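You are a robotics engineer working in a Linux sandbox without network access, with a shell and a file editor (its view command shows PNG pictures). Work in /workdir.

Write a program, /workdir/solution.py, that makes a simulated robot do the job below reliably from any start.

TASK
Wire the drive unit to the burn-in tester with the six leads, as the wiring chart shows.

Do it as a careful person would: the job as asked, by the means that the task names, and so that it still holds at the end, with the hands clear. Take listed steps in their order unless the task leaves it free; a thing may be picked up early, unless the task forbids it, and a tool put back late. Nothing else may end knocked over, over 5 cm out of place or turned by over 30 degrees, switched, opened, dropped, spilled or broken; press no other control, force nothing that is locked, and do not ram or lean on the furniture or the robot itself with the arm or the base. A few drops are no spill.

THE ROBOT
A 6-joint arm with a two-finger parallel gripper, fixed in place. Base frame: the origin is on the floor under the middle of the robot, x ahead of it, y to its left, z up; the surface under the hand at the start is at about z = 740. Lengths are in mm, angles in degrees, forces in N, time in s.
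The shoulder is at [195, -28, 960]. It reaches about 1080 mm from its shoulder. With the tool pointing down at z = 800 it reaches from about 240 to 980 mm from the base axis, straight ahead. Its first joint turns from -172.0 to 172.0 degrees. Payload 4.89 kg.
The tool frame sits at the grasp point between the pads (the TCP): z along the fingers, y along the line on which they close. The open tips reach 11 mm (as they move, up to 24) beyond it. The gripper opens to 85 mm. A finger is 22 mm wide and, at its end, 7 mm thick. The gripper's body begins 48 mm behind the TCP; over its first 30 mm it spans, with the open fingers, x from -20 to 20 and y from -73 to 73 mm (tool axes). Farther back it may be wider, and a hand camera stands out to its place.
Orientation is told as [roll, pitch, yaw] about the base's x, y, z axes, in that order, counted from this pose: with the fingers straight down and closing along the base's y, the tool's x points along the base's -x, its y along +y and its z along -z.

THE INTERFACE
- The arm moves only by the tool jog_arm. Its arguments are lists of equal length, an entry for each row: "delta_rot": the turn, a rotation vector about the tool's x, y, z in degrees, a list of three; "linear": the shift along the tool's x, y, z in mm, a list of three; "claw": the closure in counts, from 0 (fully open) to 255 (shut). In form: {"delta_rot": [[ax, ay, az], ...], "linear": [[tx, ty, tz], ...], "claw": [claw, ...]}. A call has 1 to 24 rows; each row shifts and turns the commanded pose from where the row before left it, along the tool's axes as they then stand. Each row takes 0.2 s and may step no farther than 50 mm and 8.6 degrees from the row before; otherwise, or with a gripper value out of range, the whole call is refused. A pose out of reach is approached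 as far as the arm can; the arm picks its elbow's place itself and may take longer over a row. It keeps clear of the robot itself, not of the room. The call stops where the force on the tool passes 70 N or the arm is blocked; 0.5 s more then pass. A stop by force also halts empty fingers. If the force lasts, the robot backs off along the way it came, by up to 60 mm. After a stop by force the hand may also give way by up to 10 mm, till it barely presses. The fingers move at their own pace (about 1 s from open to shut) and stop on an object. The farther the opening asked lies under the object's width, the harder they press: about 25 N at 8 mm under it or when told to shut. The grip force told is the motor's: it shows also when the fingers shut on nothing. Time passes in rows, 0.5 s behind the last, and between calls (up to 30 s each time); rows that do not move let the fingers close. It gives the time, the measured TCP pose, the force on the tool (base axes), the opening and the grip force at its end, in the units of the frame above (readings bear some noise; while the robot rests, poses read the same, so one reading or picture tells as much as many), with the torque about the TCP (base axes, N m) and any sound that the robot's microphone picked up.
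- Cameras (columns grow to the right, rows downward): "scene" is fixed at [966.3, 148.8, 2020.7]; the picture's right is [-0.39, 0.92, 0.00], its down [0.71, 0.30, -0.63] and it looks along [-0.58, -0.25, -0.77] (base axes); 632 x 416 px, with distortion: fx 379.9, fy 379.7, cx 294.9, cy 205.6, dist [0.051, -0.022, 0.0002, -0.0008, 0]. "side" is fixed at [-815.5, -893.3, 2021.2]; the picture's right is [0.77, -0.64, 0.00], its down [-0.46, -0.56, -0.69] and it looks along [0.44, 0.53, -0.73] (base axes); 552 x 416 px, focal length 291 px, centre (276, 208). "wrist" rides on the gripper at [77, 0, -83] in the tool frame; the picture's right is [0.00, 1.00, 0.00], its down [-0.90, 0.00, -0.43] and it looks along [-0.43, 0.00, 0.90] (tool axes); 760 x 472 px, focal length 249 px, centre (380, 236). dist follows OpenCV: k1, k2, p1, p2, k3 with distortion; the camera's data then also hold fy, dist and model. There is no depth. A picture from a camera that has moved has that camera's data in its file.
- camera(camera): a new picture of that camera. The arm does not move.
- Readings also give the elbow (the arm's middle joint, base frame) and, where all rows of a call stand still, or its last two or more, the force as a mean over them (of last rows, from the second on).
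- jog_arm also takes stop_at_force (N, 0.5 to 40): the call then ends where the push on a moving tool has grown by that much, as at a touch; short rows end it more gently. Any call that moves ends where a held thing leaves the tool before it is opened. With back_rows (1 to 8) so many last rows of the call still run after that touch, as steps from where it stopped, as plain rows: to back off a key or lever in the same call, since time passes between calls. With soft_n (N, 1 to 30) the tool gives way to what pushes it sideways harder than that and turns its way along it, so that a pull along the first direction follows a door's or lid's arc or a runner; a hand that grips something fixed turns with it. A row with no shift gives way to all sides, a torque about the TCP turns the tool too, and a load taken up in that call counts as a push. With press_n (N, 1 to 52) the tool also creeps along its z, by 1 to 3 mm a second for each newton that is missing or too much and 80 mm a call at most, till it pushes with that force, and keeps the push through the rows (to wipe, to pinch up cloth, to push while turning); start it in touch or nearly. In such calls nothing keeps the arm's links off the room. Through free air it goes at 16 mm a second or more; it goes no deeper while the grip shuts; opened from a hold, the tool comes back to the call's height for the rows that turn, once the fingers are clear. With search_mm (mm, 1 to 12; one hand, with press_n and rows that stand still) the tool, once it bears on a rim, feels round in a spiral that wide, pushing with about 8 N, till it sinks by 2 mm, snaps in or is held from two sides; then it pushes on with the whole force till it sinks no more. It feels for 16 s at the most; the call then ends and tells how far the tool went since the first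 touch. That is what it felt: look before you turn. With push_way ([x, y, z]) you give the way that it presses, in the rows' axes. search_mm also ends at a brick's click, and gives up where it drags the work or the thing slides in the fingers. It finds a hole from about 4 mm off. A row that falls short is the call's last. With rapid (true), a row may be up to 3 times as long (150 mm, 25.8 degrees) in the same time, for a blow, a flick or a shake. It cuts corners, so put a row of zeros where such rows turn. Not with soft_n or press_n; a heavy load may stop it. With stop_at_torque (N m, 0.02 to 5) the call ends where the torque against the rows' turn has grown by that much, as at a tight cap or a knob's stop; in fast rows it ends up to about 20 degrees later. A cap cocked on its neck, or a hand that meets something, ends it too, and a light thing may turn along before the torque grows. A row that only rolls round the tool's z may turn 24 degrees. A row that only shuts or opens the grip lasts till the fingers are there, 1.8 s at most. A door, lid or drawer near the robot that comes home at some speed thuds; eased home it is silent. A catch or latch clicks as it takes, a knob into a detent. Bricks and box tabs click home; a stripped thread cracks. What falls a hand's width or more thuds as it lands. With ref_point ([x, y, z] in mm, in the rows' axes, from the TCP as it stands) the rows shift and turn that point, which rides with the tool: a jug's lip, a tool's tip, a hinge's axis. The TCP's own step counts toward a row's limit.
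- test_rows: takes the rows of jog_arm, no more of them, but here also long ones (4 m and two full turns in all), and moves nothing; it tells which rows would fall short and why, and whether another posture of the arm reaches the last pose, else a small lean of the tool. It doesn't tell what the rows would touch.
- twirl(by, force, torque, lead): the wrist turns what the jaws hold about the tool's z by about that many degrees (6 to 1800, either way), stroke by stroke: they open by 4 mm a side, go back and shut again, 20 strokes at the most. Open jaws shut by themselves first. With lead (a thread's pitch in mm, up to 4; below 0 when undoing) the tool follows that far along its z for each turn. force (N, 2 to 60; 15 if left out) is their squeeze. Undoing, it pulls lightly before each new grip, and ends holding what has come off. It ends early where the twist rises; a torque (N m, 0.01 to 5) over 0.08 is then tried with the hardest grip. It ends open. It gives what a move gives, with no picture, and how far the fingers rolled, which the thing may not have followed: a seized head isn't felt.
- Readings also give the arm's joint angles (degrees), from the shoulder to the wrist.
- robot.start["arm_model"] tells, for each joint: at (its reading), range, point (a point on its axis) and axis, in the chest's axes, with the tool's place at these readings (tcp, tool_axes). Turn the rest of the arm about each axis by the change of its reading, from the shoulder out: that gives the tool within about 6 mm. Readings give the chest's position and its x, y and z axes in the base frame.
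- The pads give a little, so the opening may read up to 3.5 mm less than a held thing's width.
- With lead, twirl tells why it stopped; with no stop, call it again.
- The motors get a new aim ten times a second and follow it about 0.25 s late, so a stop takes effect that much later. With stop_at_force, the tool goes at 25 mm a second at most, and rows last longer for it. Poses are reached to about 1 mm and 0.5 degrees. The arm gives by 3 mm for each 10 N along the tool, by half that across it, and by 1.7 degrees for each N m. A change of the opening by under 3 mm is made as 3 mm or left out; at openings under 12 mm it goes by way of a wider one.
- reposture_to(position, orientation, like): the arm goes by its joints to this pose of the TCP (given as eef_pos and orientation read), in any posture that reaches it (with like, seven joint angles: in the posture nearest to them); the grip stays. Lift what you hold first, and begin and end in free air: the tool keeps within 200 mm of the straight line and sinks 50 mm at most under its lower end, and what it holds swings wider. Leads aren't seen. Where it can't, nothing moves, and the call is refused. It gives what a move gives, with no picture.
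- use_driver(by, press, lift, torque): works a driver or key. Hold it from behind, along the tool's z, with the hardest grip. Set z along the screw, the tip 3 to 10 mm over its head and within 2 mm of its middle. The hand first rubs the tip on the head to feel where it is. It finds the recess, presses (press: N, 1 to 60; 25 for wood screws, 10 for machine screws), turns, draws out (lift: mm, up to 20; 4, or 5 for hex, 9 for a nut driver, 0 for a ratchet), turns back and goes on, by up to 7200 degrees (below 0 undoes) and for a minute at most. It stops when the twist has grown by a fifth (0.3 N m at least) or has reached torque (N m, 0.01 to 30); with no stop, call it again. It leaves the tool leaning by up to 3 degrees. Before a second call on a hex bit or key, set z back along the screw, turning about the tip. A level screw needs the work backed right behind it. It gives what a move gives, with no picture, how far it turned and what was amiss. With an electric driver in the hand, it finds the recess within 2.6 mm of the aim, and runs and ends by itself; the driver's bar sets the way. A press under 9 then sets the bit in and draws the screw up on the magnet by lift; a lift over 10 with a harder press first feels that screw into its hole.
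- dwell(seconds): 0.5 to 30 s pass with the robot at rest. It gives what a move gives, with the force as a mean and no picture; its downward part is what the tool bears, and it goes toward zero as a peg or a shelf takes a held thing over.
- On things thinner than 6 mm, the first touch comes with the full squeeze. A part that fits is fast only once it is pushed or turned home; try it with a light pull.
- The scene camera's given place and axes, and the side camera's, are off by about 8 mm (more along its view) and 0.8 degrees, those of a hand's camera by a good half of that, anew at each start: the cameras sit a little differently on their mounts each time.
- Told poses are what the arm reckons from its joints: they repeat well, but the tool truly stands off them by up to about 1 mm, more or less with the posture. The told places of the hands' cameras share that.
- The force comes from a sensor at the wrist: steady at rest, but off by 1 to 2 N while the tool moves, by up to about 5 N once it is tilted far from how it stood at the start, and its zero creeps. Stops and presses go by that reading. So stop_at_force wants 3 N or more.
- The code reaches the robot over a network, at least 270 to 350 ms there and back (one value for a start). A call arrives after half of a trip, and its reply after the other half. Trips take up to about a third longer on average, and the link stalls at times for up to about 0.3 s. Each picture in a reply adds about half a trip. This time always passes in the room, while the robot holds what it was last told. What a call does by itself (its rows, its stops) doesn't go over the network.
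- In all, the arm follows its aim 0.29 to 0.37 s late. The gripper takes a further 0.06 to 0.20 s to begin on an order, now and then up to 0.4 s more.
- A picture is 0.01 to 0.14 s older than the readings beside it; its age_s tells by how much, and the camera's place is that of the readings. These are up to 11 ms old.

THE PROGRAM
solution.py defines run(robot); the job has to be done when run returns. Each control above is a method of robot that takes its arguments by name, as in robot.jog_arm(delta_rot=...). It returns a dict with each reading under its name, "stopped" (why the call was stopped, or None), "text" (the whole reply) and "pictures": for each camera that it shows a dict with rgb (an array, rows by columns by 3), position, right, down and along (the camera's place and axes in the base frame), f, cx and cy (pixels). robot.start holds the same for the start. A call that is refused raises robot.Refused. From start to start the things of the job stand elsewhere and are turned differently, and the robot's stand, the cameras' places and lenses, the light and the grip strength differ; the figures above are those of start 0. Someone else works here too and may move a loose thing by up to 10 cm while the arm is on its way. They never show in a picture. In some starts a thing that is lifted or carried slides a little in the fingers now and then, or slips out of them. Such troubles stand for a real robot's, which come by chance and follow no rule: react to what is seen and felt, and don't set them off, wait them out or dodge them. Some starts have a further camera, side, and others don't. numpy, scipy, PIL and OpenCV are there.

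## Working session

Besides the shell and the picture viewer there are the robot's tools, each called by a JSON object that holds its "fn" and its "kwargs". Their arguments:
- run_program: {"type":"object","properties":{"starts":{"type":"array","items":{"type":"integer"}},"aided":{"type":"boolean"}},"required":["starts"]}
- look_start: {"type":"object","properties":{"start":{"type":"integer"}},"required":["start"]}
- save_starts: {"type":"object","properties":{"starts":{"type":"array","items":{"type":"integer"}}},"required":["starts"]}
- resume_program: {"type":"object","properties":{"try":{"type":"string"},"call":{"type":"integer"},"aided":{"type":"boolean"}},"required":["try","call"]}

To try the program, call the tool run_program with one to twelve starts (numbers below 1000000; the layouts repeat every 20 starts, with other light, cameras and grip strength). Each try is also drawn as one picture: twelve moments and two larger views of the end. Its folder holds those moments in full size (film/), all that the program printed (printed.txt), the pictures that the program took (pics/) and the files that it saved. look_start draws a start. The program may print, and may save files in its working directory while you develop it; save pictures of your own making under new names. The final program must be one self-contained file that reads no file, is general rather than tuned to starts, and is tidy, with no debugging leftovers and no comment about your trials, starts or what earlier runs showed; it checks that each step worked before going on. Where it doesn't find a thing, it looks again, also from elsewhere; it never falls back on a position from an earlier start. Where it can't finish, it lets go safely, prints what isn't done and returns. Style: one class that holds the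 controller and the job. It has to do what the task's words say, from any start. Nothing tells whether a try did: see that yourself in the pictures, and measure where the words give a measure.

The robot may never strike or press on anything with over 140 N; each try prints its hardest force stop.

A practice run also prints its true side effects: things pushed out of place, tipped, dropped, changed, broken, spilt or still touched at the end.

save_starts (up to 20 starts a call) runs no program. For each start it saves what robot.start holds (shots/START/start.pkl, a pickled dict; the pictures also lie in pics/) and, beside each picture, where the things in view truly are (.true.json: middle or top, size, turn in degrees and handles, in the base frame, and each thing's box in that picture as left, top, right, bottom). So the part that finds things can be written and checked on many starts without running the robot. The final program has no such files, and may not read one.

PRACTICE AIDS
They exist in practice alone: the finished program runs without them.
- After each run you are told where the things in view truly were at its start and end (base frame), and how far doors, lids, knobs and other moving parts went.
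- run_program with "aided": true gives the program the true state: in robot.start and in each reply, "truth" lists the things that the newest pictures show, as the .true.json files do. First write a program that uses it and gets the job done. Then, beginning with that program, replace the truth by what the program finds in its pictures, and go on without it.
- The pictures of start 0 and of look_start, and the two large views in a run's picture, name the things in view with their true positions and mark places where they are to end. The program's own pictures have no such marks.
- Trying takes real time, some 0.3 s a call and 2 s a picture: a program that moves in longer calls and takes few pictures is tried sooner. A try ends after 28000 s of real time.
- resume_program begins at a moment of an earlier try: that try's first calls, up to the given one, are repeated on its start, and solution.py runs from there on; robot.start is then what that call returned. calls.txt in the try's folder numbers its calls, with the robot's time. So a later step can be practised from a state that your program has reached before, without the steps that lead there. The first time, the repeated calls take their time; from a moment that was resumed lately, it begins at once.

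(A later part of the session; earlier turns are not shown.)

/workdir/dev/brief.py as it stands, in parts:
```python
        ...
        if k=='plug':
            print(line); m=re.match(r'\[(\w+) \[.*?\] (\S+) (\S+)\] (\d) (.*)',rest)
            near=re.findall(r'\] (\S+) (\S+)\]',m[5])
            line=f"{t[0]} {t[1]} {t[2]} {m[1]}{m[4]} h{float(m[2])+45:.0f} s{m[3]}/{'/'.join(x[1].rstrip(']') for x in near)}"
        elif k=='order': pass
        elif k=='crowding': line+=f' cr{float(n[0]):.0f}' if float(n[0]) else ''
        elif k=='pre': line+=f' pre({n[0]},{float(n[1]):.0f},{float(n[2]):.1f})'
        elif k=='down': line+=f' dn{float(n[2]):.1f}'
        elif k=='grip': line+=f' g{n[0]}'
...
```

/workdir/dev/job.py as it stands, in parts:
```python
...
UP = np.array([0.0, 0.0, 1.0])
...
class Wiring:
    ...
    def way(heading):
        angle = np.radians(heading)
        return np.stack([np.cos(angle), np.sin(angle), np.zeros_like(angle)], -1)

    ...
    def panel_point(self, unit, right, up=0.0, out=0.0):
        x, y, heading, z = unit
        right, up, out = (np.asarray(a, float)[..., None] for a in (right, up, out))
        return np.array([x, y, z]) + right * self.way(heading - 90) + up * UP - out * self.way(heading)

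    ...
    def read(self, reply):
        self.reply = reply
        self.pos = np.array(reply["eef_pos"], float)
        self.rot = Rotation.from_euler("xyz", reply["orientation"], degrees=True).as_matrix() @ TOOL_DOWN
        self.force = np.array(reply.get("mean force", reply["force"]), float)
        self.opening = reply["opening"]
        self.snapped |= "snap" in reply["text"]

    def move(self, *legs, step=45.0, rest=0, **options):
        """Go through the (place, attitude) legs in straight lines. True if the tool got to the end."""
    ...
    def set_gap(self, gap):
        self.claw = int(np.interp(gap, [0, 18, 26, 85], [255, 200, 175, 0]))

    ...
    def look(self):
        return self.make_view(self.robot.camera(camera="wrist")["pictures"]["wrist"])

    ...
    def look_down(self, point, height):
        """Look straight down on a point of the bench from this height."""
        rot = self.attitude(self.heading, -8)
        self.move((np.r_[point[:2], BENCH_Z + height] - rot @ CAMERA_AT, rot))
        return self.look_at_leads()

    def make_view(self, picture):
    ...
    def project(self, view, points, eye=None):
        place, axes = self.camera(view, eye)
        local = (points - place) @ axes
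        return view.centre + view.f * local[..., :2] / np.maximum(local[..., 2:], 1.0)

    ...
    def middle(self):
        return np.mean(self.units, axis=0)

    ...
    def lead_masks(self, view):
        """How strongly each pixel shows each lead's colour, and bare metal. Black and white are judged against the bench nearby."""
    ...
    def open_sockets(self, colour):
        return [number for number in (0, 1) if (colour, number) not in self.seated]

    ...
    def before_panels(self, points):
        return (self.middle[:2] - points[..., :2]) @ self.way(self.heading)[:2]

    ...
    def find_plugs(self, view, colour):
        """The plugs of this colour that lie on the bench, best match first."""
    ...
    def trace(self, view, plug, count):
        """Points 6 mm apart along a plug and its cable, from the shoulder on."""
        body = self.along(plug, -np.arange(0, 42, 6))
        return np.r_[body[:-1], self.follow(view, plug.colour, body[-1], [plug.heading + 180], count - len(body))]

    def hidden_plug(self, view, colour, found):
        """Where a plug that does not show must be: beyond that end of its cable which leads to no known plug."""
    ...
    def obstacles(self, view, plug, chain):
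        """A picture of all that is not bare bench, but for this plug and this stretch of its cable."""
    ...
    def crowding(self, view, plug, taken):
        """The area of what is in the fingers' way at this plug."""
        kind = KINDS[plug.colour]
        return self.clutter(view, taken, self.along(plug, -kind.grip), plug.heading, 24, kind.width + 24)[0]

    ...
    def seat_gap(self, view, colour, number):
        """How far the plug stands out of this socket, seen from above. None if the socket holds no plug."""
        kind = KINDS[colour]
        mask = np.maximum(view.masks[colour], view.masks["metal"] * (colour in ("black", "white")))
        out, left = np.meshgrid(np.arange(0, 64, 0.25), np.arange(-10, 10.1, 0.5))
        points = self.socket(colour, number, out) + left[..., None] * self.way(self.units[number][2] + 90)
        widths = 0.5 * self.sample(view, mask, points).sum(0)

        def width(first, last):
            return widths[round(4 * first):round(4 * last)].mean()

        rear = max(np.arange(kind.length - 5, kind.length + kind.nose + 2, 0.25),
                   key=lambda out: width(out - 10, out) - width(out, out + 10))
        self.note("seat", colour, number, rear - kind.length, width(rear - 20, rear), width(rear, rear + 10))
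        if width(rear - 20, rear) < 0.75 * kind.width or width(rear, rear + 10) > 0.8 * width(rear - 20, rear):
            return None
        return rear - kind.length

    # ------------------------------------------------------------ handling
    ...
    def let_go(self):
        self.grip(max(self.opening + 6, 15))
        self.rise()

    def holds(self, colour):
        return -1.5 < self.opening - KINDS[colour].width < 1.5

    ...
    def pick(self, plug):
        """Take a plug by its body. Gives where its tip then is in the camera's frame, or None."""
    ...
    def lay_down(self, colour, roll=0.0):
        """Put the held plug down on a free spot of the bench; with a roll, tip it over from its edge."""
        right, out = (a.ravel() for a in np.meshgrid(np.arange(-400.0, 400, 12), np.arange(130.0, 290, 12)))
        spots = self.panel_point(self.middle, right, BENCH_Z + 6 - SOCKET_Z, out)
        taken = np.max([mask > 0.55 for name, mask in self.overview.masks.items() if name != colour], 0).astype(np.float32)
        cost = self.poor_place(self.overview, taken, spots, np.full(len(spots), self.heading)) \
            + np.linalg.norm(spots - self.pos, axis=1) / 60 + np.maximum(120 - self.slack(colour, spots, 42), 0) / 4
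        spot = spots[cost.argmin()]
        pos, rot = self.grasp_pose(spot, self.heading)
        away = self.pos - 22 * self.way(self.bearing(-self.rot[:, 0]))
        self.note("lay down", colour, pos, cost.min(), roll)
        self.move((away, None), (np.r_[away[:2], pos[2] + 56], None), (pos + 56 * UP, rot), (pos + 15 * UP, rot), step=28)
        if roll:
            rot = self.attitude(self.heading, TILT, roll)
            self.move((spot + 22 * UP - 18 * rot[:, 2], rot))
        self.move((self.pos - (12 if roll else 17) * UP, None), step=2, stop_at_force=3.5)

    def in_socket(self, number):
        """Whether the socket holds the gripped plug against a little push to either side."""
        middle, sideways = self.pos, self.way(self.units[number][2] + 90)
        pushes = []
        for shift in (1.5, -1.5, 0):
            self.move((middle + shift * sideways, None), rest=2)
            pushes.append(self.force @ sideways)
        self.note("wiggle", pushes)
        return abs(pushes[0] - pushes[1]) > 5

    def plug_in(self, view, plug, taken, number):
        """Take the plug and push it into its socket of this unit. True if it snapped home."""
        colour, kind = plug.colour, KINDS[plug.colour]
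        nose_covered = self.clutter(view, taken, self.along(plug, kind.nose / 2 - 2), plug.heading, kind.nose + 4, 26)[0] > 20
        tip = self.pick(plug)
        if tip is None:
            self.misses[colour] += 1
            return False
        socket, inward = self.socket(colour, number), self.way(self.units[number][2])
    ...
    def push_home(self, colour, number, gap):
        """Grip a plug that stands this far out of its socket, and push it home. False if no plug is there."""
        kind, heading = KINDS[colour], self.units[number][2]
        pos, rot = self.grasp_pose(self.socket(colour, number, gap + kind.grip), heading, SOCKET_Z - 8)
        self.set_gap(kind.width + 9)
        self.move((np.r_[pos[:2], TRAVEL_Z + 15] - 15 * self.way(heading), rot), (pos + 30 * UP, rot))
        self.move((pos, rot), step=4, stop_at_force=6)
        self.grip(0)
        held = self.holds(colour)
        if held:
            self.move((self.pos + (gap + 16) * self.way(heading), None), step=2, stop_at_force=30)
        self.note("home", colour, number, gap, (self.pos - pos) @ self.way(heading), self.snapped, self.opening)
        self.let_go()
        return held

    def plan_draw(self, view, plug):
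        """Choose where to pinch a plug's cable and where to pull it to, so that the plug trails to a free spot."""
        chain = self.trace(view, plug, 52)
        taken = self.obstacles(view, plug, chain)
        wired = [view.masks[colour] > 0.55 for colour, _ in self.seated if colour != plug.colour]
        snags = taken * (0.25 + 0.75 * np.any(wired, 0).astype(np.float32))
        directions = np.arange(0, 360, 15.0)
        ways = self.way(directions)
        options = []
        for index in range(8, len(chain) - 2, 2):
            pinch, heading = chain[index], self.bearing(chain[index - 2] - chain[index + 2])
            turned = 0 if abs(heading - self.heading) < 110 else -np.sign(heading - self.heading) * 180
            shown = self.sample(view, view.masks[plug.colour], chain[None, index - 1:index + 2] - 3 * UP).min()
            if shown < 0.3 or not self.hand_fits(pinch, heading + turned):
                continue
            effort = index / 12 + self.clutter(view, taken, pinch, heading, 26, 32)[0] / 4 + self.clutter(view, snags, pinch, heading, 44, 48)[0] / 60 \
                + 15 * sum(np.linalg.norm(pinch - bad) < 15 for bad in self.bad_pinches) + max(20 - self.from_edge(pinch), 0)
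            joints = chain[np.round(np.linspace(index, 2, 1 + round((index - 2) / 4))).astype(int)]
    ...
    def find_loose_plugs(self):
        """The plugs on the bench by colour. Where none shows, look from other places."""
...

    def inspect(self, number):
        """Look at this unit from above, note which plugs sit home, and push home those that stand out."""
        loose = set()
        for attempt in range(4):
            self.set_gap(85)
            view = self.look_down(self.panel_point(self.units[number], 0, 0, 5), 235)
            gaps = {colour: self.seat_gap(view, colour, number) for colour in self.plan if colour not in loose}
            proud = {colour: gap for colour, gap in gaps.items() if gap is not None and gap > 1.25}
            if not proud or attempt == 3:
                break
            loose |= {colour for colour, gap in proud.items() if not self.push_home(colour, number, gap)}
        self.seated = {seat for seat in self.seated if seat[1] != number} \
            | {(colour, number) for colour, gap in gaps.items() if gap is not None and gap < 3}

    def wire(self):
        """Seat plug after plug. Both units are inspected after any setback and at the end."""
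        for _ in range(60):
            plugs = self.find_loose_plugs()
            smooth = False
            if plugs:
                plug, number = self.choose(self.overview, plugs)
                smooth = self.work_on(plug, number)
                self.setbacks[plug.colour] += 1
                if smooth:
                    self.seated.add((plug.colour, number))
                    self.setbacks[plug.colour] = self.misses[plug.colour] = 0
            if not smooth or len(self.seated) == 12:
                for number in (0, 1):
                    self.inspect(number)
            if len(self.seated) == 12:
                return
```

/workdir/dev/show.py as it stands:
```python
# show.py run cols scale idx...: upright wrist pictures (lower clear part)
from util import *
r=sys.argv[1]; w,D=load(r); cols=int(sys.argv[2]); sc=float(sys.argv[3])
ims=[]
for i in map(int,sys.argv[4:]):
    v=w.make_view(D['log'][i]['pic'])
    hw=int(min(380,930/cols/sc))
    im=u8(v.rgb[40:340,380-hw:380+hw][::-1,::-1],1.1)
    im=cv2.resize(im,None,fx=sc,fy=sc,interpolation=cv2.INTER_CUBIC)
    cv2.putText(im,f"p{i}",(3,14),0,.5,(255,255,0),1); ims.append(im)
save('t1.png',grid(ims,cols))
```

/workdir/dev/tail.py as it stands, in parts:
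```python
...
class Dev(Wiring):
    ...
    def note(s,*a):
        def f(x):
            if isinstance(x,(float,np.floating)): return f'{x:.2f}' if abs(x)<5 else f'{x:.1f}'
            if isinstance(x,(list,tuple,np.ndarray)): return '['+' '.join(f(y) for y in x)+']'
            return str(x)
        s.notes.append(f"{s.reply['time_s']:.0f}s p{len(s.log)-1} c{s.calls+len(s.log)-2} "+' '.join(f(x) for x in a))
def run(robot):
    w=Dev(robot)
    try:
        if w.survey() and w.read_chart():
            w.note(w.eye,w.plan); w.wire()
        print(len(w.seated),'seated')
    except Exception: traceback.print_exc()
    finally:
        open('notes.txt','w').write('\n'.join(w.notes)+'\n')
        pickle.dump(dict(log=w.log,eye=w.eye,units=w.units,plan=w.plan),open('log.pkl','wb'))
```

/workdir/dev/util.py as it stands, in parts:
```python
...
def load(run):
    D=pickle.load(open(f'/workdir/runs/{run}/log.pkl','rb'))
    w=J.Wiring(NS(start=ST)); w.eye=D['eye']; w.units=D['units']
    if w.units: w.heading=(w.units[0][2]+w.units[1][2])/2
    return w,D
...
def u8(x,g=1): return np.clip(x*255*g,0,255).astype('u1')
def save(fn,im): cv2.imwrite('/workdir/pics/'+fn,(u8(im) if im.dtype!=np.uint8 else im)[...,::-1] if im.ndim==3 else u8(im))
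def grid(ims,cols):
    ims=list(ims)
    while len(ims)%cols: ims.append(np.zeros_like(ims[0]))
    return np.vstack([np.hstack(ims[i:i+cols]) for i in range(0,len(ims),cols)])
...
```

```bash
cd /workdir/dev && cat > t7.py <<'E'
from util import *
J.Wiring.note=lambda s,*a: None
ims=[]
def px(w,v,P): return np.round((np.array([610-1,290-1])-w.project(v,P))*1.3*8).astype(np.int32)
for r,i,c,hide in [('010_start0',77,'red',0),('010_start1',99,'black',1),('010_start1',84,'yellow',0),('010_start1',40,'green',0),('010_start12',57,'red',0),('010_start12',62,'red',0),('010_start0',28,'green',0),('010_start1',56,'white',1),('010_start1',73,'black',0),('010_start0',68,'red',0),('010_start1',101,'green',0),('010_start8',55,'yellow',0)]:
    w,D=load(r); w.plan=D['plan']; w.edge=w.middle[:2]@w.way(w.heading)[:2]-350; w.seated=set(D['log'][i]['seated'])
    if i==99: w.seated.discard(('black',0))
    v=w.make_view(D['log'][i]['pic']); v.masks=w.lead_masks(v)
    t=time.time()
    P=[] if hide else w.find_plugs(v,c)
    h=w.hidden_plug(v,c,P) if len(P)<len(w.open_sockets(c)) else None
    p=h or max(P,key=lambda p:w.crowding(v,p,w.obstacles(v,p,w.trace(v,p,11))))
    t1=time.time()-t
    ch=w.trace(v,p,52); pl=w.plan_draw(v,p)
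    print(r,i,c,[round(q.score,2) for q in P],h is not None,len(ch),pl and round(pl[0],1),round(t1,1),round(time.time()-t,1))
    im=cv2.resize(u8(v.rgb[0:290,150:610])[::-1,::-1],None,fx=1.3,fy=1.3)
    for q in px(w,v,ch): cv2.circle(im,tuple(q),8,(255,0,255),-1,shift=3)
    if pl:
        a,b,e=px(w,v,np.array([pl[1],pl[3],pl[5]])); cv2.arrowedLine(im,tuple(a),tuple(b),(255,128,0),2,shift=3); cv2.circle(im,tuple(e),40,(255,255,255),1,shift=3)
    ims.append(im)
save('t1.png',grid(ims,3))
for r in ['010_start12','010_start1','010_start0']:
    w,D=load(r); T={}
    for L in D['log'][-3:]:
        tr=L['truth']
        for t in (tr['things'] if isinstance(tr,dict) else tr):
            if 'plug' in t['name'] and t['centre'][2]>770: T[tuple(t['centre'])]=t['name']
    print(r,[f"{n[:3]} {w.before_panels(np.array(c)):.1f}" for c,n in T.items()])
E
python3 t7.py
```

```text
010_start0 77 red [] True 52 8.8 0.9 1.7
010_start1 99 black [] True 52 10.7 0.5 1.7
010_start1 84 yellow [0.82, 0.76] False 52 2.5 0.4 1.6
010_start1 40 green [0.83] False 52 15.2 0.4 1.5
010_start12 57 red [0.51] False 52 36.8 0.4 1.4
010_start12 62 red [] True 50 10.6 0.8 1.9
010_start0 28 green [0.84] False 52 12.5 0.4 1.5
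010_start1 56 white [] True 52 13.7 0.5 1.8
010_start1 73 black [0.78] False 52 1.4 0.4 1.7
010_start0 68 red [0.78, 0.67] False 39 3.3 0.4 1.3
010_start1 101 green [] True 52 11.0 0.8 1.9
010_start8 55 yellow [0.87] False 52 2.0 0.4 1.7
010_start12 ['red 6.1', 'red 5.8', 'bla 6.0', 'bla 5.8', 'whi 7.4', 'whi 7.2', 'yel 6.0', 'yel 5.7', 'blu 5.8', 'blu 6.0']
010_start1 ['red 6.7', 'red 6.8', 'bla 7.6', 'whi 7.9', 'whi 7.3', 'yel 7.2', 'blu 7.1', 'blu 6.7', 'gre 10.6', 'yel 5.8']
010_start0 ['red 7.0', 'bla 7.0', 'bla 6.8', 'yel 6.9', 'yel 6.7', 'blu 7.6', 'blu 6.7']
```

View /workdir/pics/t1.png

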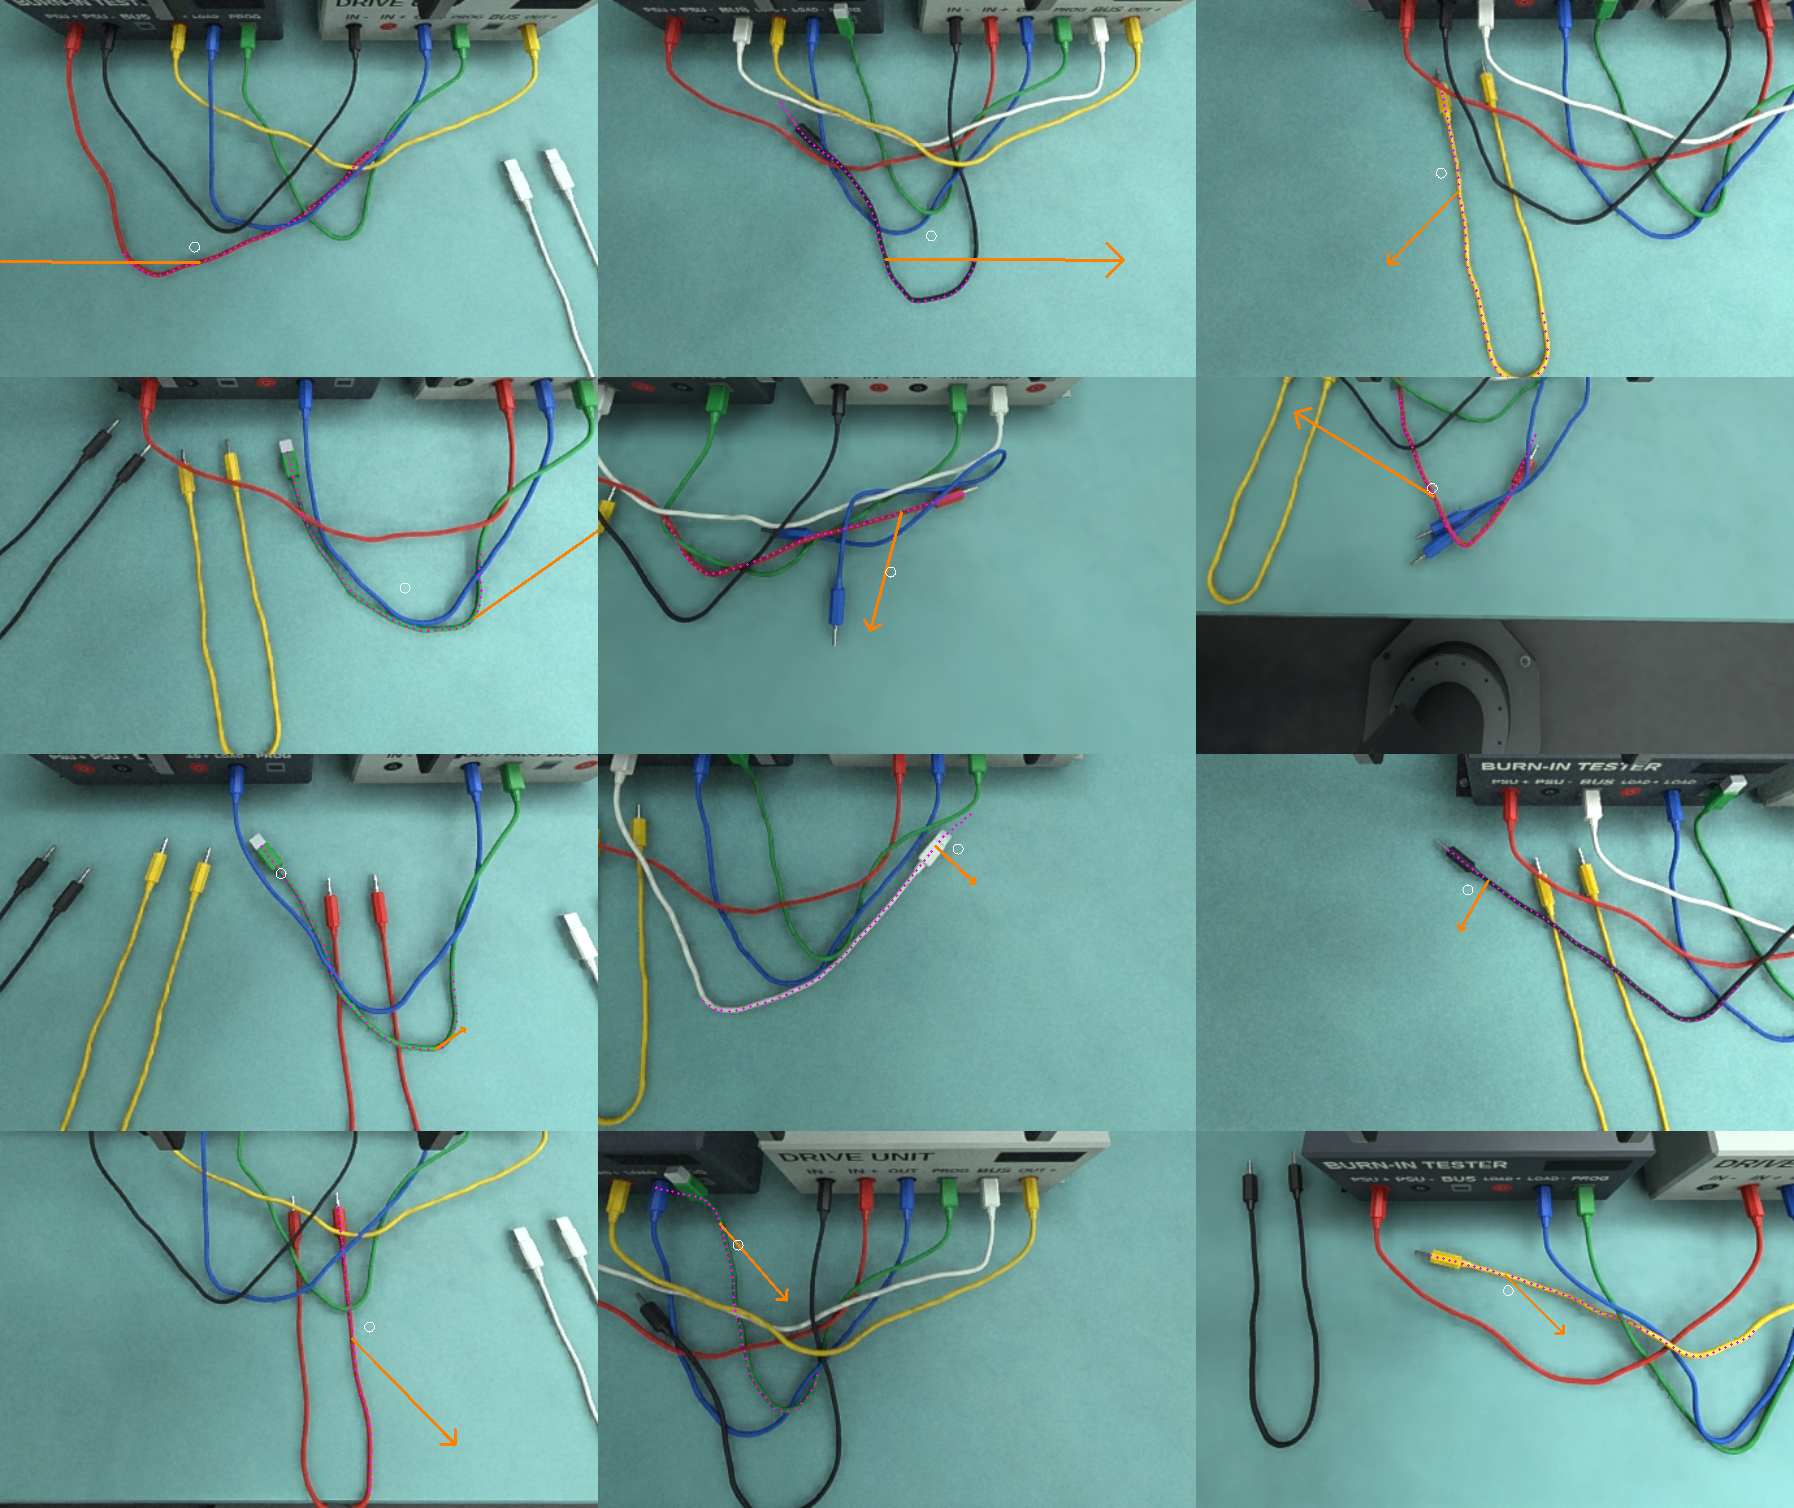

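```bash
cd /workdir/dev && python3 - <<'E'
s=open('job.py').read()
s=s.replace("for index in range(8, len(chain) - 2, 2):","for index in range(8 if plug.score else 16, len(chain) - 2, 2):")
s=s.replace("        return rear - kind.length\n","        return rear - kind.length - 0.75\n")
a=s.index("    def inspect(self, number):"); b=s.index("    def wire(self):")
s=s[:a]+'''    def seat_gaps(self, number):
        """Look at this unit from above. Gives how far each plug in it stands out."""
        self.set_gap(85)
        view = self.look_down(self.panel_point(self.units[number], 0, 0, 5), 235)
        gaps = {colour: self.seat_gap(view, colour, number) for colour in self.plan}
        return {colour: gap for colour, gap in gaps.items() if gap is not None}

    def inspect(self, number):
        """Push home the plugs that stand out of this unit, and note which then sit home."""
        gaps = self.seat_gaps(number)
        proud = [colour for colour, gap in gaps.items() if gap >= 1]
        for colour in proud:
            self.push_home(colour, number, gaps[colour])
        if proud:
            gaps = self.seat_gaps(number)
        self.seated -= {(colour, number) for colour in self.plan}
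        self.seated |= {(colour, number) for colour, gap in gaps.items() if gap < 2}

'''+s[b:]
s=s.replace('''        held = self.holds(colour)
        if held:
''','''        if self.holds(colour):
''').replace('''        self.let_go()
        return held
''','''        self.let_go()
''').replace(" and push it home. False if no plug is there."," and push it home.")
open('job.py','w').write(s)
E
cat > exp.py <<'E'

def experiment(w):
    def get(c):
        P=w.find_loose_plugs(); p=P[c][0]
        v=w.look_down(p.point,225); near=w.find_plugs(v,c); p=min(near,key=lambda q:np.linalg.norm(q.point-p.point))
        w.note('exp',p); return v,p,w.obstacles(v,p,w.trace(v,p,11))
    # deliberate miss, wiggle, lay down
    v,p,t=get('blue')
    true=w.socket
    w.socket=lambda c,n,out=0.0: true(c,n,out)+(16*w.way(w.heading+90) if np.ndim(out)==0 and out==0 else 0)
    orig=w.lay_down
    def ld(c,roll=0.0):
        w.in_socket(1); w.look(); orig(c,roll); w.look()
    w.lay_down=ld
    w.plug_in(v,p,t,1); w.let_go(); w.look()
    w.socket=true; w.lay_down=orig
    v,p,t=get('blue'); w.plug_in(v,p,t,1); w.in_socket(1); w.let_go(); w.inspect(1)
    for roll in (55,-55,65):
        v,p,t=get('white')
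        if w.pick(p) is not None:
            w.lay_down('white',roll)
        w.look(); w.let_go(); w.look()
    v,p,t=get('white'); w.pick(p); w.let_go()
E
sed 's/w.note(w.eye,w.plan); w.wire()/w.note(w.eye,w.plan); experiment(w)/' tail.py > /tmp/tail2.py; cat job.py exp.py /tmp/tail2.py > ../solution.py
```

```text
(no output)
```

{"fn": "run_program", "kwargs": {"starts": [4]}}

```text
start 4: the program ran to its end; ended at 239 s after 128 calls; force stops 0; side effects: none; picture: runs/011_start4/film.png
truly, at the start (base frame, mm): red test lead middle [343.0, -400.0, 742.0]; red test plug middle [441.0, -499.0, 746.0], turned -144.0 degrees; red test plug middle [405.0, -525.0, 746.0], turned -144.0 degrees; black test lead middle [610.0, -240.0, 742.0]; black test plug middle [669.0, -366.0, 746.0], turned -164.0 degrees; black test plug middle [627.0, -378.0, 746.0], turned -164.0 degrees; white test lead middle [169.0, -704.0, 742.0]; white test plug middle [295.0, -762.0, 745.0], turned -124.0 degrees; white test plug middle [270.0, -799.0, 745.0], turned -124.0 degrees; yellow test lead middle [528.0, -324.0, 742.0]; yellow test plug middle [604.0, -442.0, 746.0], turned -156.0 degrees; yellow test plug middle [563.0, -459.0, 746.0], turned -156.0 degrees; blue test lead middle [249.0, -584.0, 742.0]; blue test plug middle [371.0, -652.0, 746.0], turned -128.0 degrees; blue test plug middle [344.0, -687.0, 746.0], turned -128.0 degrees; green test lead middle [447.0, -426.0, 742.0]
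truly, at the end (base frame, mm): red test lead middle [343.0, -400.0, 742.0]; red test plug middle [441.0, -499.0, 746.0], turned -144.0 degrees; red test plug middle [405.0, -525.0, 746.0], turned -144.0 degrees; black test lead middle [610.0, -240.0, 742.0]; black test plug middle [669.0, -366.0, 746.0], turned -164.0 degrees; black test plug middle [627.0, -378.0, 746.0], turned -164.0 degrees; white test lead middle [171.0, -683.0, 742.0]; white test plug middle [319.0, -678.0, 745.0], turned -102.0 degrees; white test plug middle [269.0, -798.0, 745.0], turned -122.0 degrees; yellow test lead middle [528.0, -324.0, 742.0]; yellow test plug middle [604.0, -442.0, 746.0], turned -156.0 degrees; yellow test plug middle [563.0, -459.0, 746.0], turned -156.0 degrees; blue test lead middle [340.0, -608.0, 751.0]; blue test plug middle [462.0, -624.0, 746.0], turned -125.0 degrees; blue test plug middle [457.0, -708.0, 780.0], turned -135.0 degrees; green test lead middle [447.0, -426.0, 742.0]
1 seated
```

```bash
cd /workdir/dev && grep -v " seat " ../runs/011_start4/notes.txt | cut -c1-150; grep " seat " ../runs/011_start4/notes.txt | head -6
```

```text
23s p7 c15 [0.84 2.06 -3.59 0.19 0.69 -0.43] {'red': (0, 1), 'yellow': (3, 5), 'green': (5, 3), 'blue': (4, 2), 'black': (1, 0), 'white': (2, 4)}
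31s p9 c19 exp [blue [376.2 -654.4 746.0] -38.0 0.89]
34s p10 c21 pre 0.85 2.50 -0.68 -1.00
40s p10 c23 down [-0.58 -0.37 -0.10] [0.00 0.10 1.50]
41s p11 c25 grip 12.5 [-0.25 -0.18 0.95]
44s p12 c27 stage 12.5 [-0.30 -0.10 0.10] False
46s p13 c29 front 12.5 [-0.70 0.10 0.00] [-0.06 -1.06 0.19]
51s p13 c31 push 0.07 False 12.5 [-2.70 2.00 0.10]
68s p13 c32 search 0.35 False 12.5 [3.97 3.48 -0.23]
73s p13 c35 wiggle [-2.01 -0.50 -0.43]
73s p14 c36 lay down blue [383.7 -600.0 765.5] 1.79 0.00
92s p18 c46 exp [blue [345.4 -696.0 746.0] -65.0 0.89]
96s p19 c48 pre 0.85 2.50 -1.43 0.00
100s p19 c50 down [0.39 0.31 -0.29] [-0.30 -0.10 0.90]
102s p20 c52 grip 12.5 [-0.38 0.37 0.94]
105s p21 c54 stage 12.5 [-1.10 -0.10 0.20] False
108s p22 c56 front 12.5 [-0.70 -0.40 0.00] [-0.13 -0.42 0.21]
114s p22 c58 push 16.4 True 12.5 [-2.30 0.50 -0.70]
119s p22 c61 wiggle [-4.51 -1.44 -1.27]
133s p25 c69 exp [white [301.0 -764.6 745.5] -33.0 0.91]
136s p26 c71 pre 0.88 2.00 -0.89 -1.00
141s p26 c73 down [0.39 -0.16 -0.30] [-0.50 0.00 0.90]
142s p27 c75 grip 14.1 [-0.43 0.03 0.96]
142s p27 c75 lay down white [290.3 -693.3 765.5] 1.04 55
163s p31 c86 exp [white [320.2 -690.9 745.5] -23.0 0.90]
166s p32 c88 pre 0.87 2.50 -1.14 0.00
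171s p32 c90 down [0.45 -0.85 -0.20] [-0.20 0.20 1.00]
173s p33 c92 grip 14.1 [-0.44 0.63 1.32]
173s p33 c92 lay down white [264.8 -718.7 765.5] 0.90 -55
194s p37 c103 exp [white [278.2 -739.1 745.5] -41.0 0.91]
197s p38 c105 pre 0.88 2.50 -0.10 0.00
202s p38 c107 down [-0.73 -0.42 -0.10] [-0.60 -0.20 1.30]
204s p39 c109 grip 14.1 [-0.42 0.08 1.46]
204s p39 c109 lay down white [290.3 -693.3 765.5] 0.84 65
224s p43 c120 exp [white [325.8 -678.2 745.5] -12.0 0.90]
228s p44 c122 pre 0.87 3.00 -0.57 0.00
233s p44 c124 down [0.12 -0.54 -0.40] [-1.00 -0.20 1.10]
234s p45 c126 grip 14.1 [-1.26 -0.13 1.42]
124s p23 c65 seat red 1 -5.0 0.00 0.00
124s p23 c65 seat yellow 1 -5.0 0.00 0.00
124s p23 c65 seat green 1 -5.0 0.00 0.00
124s p23 c65 seat blue 1 0.25 11.9 5.6
124s p23 c65 seat black 1 -5.0 0.00 0.00
124s p23 c65 seat white 1 -5.0 0.10 0.00
```

```bash
cd /workdir/dev && python3 show.py 011_start4 4 1.3 13 14 15 16 28 29 40 41
```

```text
(no output)
```

View /workdir/pics/t1.png

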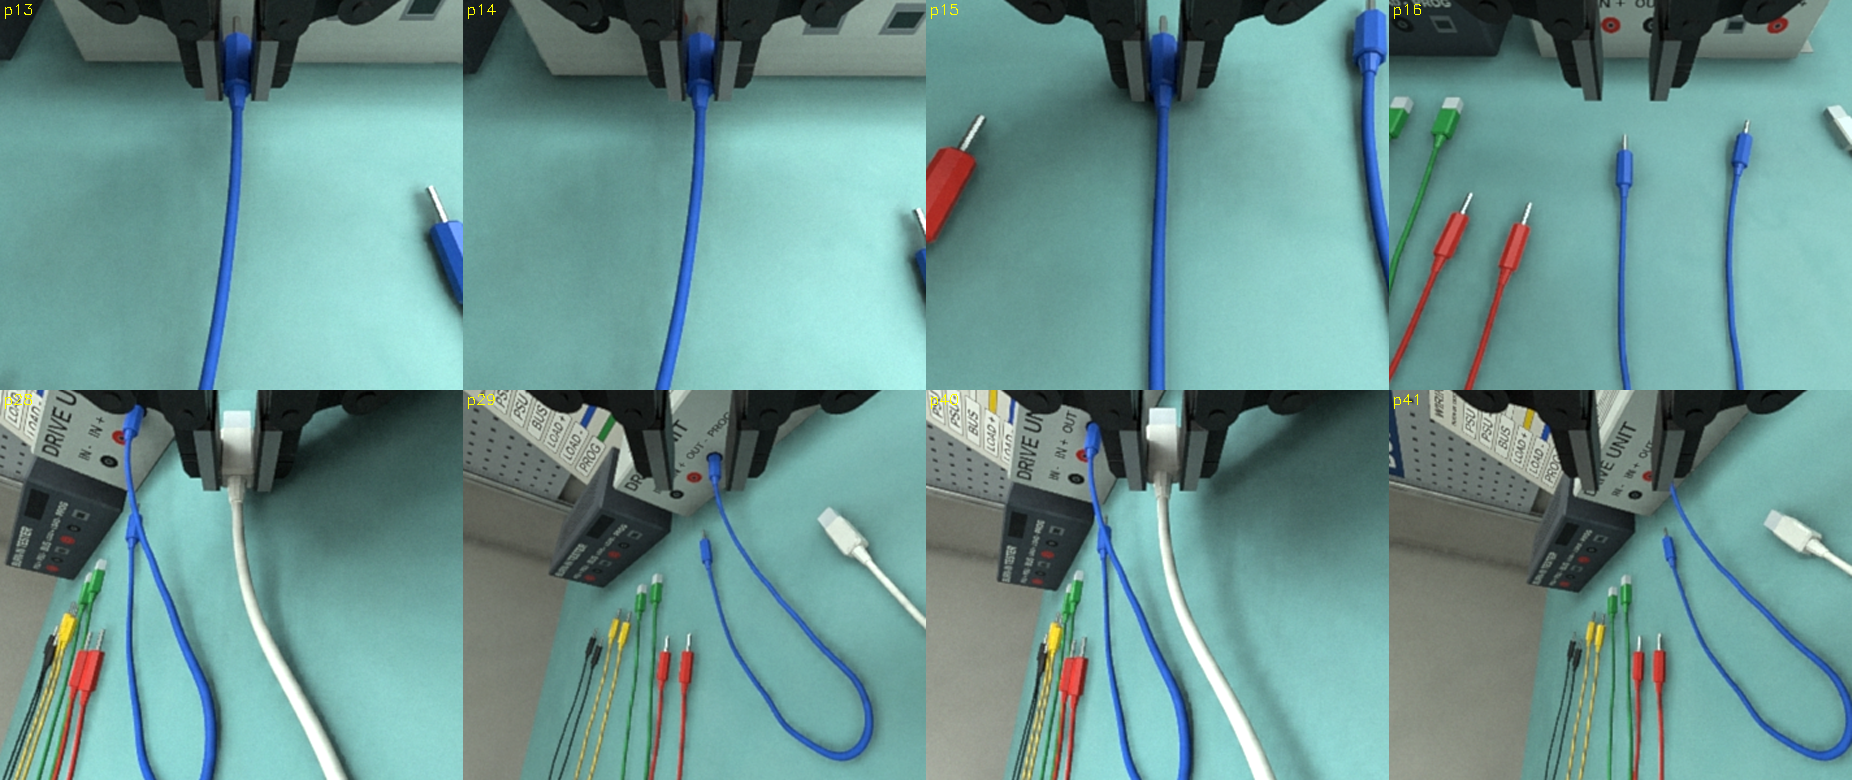

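```bash
cd /workdir/dev && python3 - <<'E'
s=open('job.py').read()
a=s.index("        pushes = []\n"); b=s.index("    def plug_in(")
s=s[:a]+'''        held = [not self.move((middle + shift * sideways, None), step=1.5, stop_at_force=4) for shift in (6, -6)]
        self.note("wiggle", held, (self.pos - middle) @ sideways)
        self.move((middle, None))
        return all(held)

'''+s[b:]
s=s.replace('''            self.move((spot + 22 * UP - 18 * rot[:, 2], rot))
        self.move((self.pos - (12 if roll else 17) * UP, None), step=2, stop_at_force=3.5)
''','''            self.move((spot + 22 * UP - 18 * rot[:, 2], rot))
        else:
            self.move((self.pos - 17 * UP, None), step=2, stop_at_force=3.5)
''')
open('job.py','w').write(s)
s=open('brief.py').read()
s=s.replace("        elif k=='order': pass","""        elif k=='order': pass
        elif k=='seat':
            if float(t[7])>9 and float(t[6])>=1.75: line+=f' [{t[4]}{t[5]} gap {t[6]}]'""")
s=s.replace("line+=f' cr{float(n[0]):.0f}' if float(n[0]) else ''","line+=(f' cr{float(n[0]):.0f}' if float(n[0]) else '')+('' if n[1]=='True' else ' NOFIT')")
s=s.replace("line+=f' pre({n[0]},{float(n[1]):.0f},{float(n[2]):.1f})'","line+=f' pre({n[0]},{float(n[1]):.0f},{float(n[2]):.1f})' if float(n[0])<.6 or abs(float(n[1])-3)>2.5 or abs(float(n[2]))>2.5 else ''")
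s=s.replace("line+=f' dn{float(n[2]):.1f}'","line+=f' dn{float(n[2]):.1f}' if abs(float(n[2]))>.8 else ''")
s=s.replace("    print(line)\n","    print(line)\n",1)
open('brief.py','w').write(s)
E
cat job.py tail.py > ../solution.py
```

```text
(no output)
```

{"fn": "run_program", "kwargs": {"starts": [105,109,113,114]}}

```text
start 105: the program ran to its end; ended at 939 s after 499 calls; force stops 0; side effects: none; picture: runs/012_start105/film.png
truly, at the start (base frame, mm): red test lead middle [231.0, -450.0, 742.0]; red test plug middle [361.0, -502.0, 746.0], turned -121.0 degrees; red test plug middle [338.0, -540.0, 746.0], turned -121.0 degrees; black test lead middle [547.0, -218.0, 742.0]; black test plug middle [680.0, -268.0, 746.0], turned -121.0 degrees; black test plug middle [655.0, -302.0, 746.0], turned -119.0 degrees; white test lead middle [156.0, -480.0, 742.0]; white test plug middle [266.0, -563.0, 745.0], turned -136.0 degrees; white test plug middle [235.0, -594.0, 745.0], turned -136.0 degrees; yellow test lead middle [500.0, -230.0, 744.0]; yellow test plug middle [600.0, -324.0, 746.0], turned -138.0 degrees; yellow test plug middle [580.0, -345.0, 746.0], turned -139.0 degrees; blue test lead middle [223.0, -551.0, 743.0]; blue test plug middle [337.0, -629.0, 746.0], turned -137.0 degrees; blue test plug middle [305.0, -659.0, 746.0], turned -137.0 degrees; green test lead middle [318.0, -389.0, 742.0]
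truly, at the end (base frame, mm): red test lead middle [451.0, -427.0, 762.0]; red test plug middle [412.0, -612.0, 780.0], turned -135.0 degrees; black test lead middle [431.0, -431.0, 757.0]; black test plug middle [438.0, -586.0, 780.0], turned -135.0 degrees; white test lead middle [400.0, -498.0, 772.0]; white test plug middle [335.0, -687.0, 780.0], turned -135.0 degrees; yellow test lead middle [375.0, -521.0, 768.0]; yellow test plug middle [566.0, -458.0, 780.0], turned -135.0 degrees; yellow test plug middle [310.0, -713.0, 780.0], turned -135.0 degrees; blue test lead middle [371.0, -474.0, 759.0]; blue test plug middle [541.0, -483.0, 780.0], turned -135.0 degrees; blue test plug middle [387.0, -637.0, 780.0], turned -135.0 degrees; green test lead middle [384.0, -491.0, 760.0]; green test plug middle [515.0, -508.0, 780.0], turned -135.0 degrees; green test plug middle [361.0, -662.0, 780.0], turned -135.0 degrees; wiring chart middle [647.0, -724.0, 915.0], turned -137.0 degrees
12 seated

start 109: the program ran to its end; ended at 1840 s after 918 calls; force stops 0; side effects: none; picture: runs/012_start109/film.png
truly, at the start (base frame, mm): red test lead middle [315.0, -382.0, 742.0]; red test plug middle [421.0, -473.0, 746.0], turned -140.0 degrees; red test plug middle [388.0, -501.0, 746.0], turned -140.0 degrees; black test lead middle [580.0, -266.0, 742.0]; black test plug middle [692.0, -348.0, 746.0], turned -135.0 degrees; black test plug middle [661.0, -379.0, 746.0], turned -135.0 degrees; white test lead middle [157.0, -528.0, 744.0]; white test plug middle [226.0, -656.0, 745.0], turned -157.0 degrees; white test plug middle [174.0, -659.0, 745.0], turned -156.0 degrees; yellow test lead middle [445.0, -339.0, 744.0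]; yellow test plug middle [561.0, -413.0, 746.0], turned -133.0 degrees; yellow test plug middle [530.0, -452.0, 746.0], turned -139.0 degrees; blue test lead middle [178.0, -513.0, 744.0]; blue test plug middle [311.0, -569.0, 746.0], turned -117.0 degrees; blue test plug middle [284.0, -594.0, 746.0], turned -119.0 degrees; green test lead middle [474.0, -384.0, 744.0]
truly, at the end (base frame, mm): red test lead middle [499.0, -468.0, 761.0]; red test plug middle [448.0, -647.0, 780.0], turned -136.0 degrees; black test lead middle [470.0, -458.0, 758.0]; black test plug middle [473.0, -621.0, 780.0], turned -135.0 degrees; white test lead middle [471.0, -578.0, 784.0]; white test plug middle [370.0, -723.0, 780.0], turned -135.0 degrees; yellow test lead middle [420.0, -566.0, 771.0]; yellow test plug middle [346.0, -749.0, 780.0], turned 45.0 degrees; yellow test plug middle [602.0, -493.0, 780.0], turned 46.0 degrees; blue test lead middle [464.0, -561.0, 780.0]; blue test plug middle [422.0, -672.0, 780.0], turned 45.0 degrees; blue test plug middle [576.0, -518.0, 780.0], turned -134.0 degrees; green test lead middle [376.0, -546.0, 756.0]; green test plug middle [550.0, -543.0, 780.0], turned -135.0 degrees; green test plug middle [396.0, -697.0, 780.0], turned -135.0 degrees; wiring chart middle [672.0, -771.0, 915.0], turned -137.0 degrees
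12 seated

start 113: the program ran to its end; ended at 852 s after 470 calls; force stops 0; side effects: none; picture: runs/012_start113/film.png
truly, at the start (base frame, mm): red test lead middle [333.0, -384.0, 742.0]; red test plug middle [436.0, -479.0, 746.0], turned -142.0 degrees; red test plug middle [401.0, -506.0, 746.0], turned -142.0 degrees; black test lead middle [660.0, -161.0, 742.0]; black test plug middle [776.0, -238.0, 746.0], turned -133.0 degrees; black test plug middle [746.0, -270.0, 746.0], turned -133.0 degrees; white test lead middle [176.0, -448.0, 745.0]; white test plug middle [239.0, -570.0, 746.0], turned -157.0 degrees; white test plug middle [198.0, -585.0, 746.0], turned -167.0 degrees; yellow test lead middle [535.0, -239.0, 742.0]; yellow test plug middle [640.0, -331.0, 746.0], turned -140.0 degrees; yellow test plug middle [606.0, -359.0, 746.0], turned -140.0 degrees; blue test lead middle [234.0, -496.0, 743.0]; blue test plug middle [352.0, -572.0, 746.0], turned -134.0 degrees; blue test plug middle [322.0, -604.0, 746.0], turned -131.0 degrees; green test lead middle [410.0, -304.0, 742.0]
truly, at the end (base frame, mm): red test lead middle [493.0, -390.0, 761.0]; red test plug middle [678.0, -346.0, 780.0], turned -135.0 degrees; red test plug middle [448.0, -576.0, 780.0], turned -135.0 degrees; black test lead middle [485.0, -372.0, 758.0]; black test plug middle [653.0, -371.0, 780.0], turned -135.0 degrees; black test plug middle [473.0, -551.0, 780.0], turned -135.0 degrees; white test lead middle [437.0, -460.0, 771.0]; white test plug middle [627.0, -396.0, 780.0], turned -135.0 degrees; white test plug middle [371.0, -652.0, 780.0], turned -135.0 degrees; yellow test lead middle [415.0, -481.0, 760.0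]; yellow test plug middle [601.0, -422.0, 780.0], turned -135.0 degrees; yellow test plug middle [345.0, -678.0, 780.0], turned -135.0 degrees; blue test lead middle [419.0, -434.0, 761.0]; blue test plug middle [576.0, -447.0, 780.0], turned -135.0 degrees; blue test plug middle [422.0, -602.0, 780.0], turned -135.0 degrees; green test lead middle [406.0, -449.0, 760.0]
12 seated

start 114: the program ran to its end; ended at 1078 s after 577 calls; force stops 0; side effects: none; picture: runs/012_start114/film.png
truly, at the start (base frame, mm): red test lead middle [242.0, -486.0, 745.0]; red test plug middle [379.0, -508.0, 746.0], turned -110.0 degrees; red test plug middle [367.0, -550.0, 746.0], turned -108.0 degrees; black test lead middle [411.0, -224.0, 742.0]; black test plug middle [528.0, -300.0, 746.0], turned -130.0 degrees; black test plug middle [496.0, -334.0, 746.0], turned -129.0 degrees; white test lead middle [154.0, -474.0, 743.0]; white test plug middle [221.0, -599.0, 745.0], turned -161.0 degrees; white test plug middle [178.0, -608.0, 745.0], turned -162.0 degrees; yellow test lead middle [485.0, -256.0, 744.0]; yellow test plug middle [616.0, -281.0, 746.0], turned -120.0 degrees; yellow test plug middle [600.0, -353.0, 746.0], turned -121.0 degrees; blue test lead middle [248.0, -493.0, 744.0]; blue test plug middle [334.0, -605.0, 746.0], turned -150.0 degrees; blue test plug middle [294.0, -623.0, 746.0], turned -151.0 degrees; green test lead middle [356.0, -320.0, 742.0]
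truly, at the end (base frame, mm): red test lead middle [451.0, -434.0, 764.0]; red test plug middle [642.0, -381.0, 780.0], turned -134.0 degrees; red test plug middle [412.0, -612.0, 780.0], turned -135.0 degrees; black test lead middle [439.0, -428.0, 759.0]; black test plug middle [617.0, -407.0, 780.0], turned -135.0 degrees; black test plug middle [438.0, -586.0, 780.0], turned -135.0 degrees; white test lead middle [411.0, -494.0, 763.0]; white test plug middle [591.0, -432.0, 780.0], turned -135.0 degrees; white test plug middle [335.0, -688.0, 780.0], turned -135.0 degrees; yellow test lead middle [380.0, -527.0, 771.0]; yellow test plug middle [566.0, -458.0, 780.0], turned -135.0 degrees; yellow test plug middle [310.0, -713.0, 780.0], turned -135.0 degrees; blue test lead middle [370.0, -477.0, 759.0]; blue test plug middle [541.0, -483.0, 780.0], turned -135.0 degrees; blue test plug middle [387.0, -637.0, 780.0], turned -135.0 degrees; green test lead middle [364.0, -510.0, 757.0]
12 seated
```

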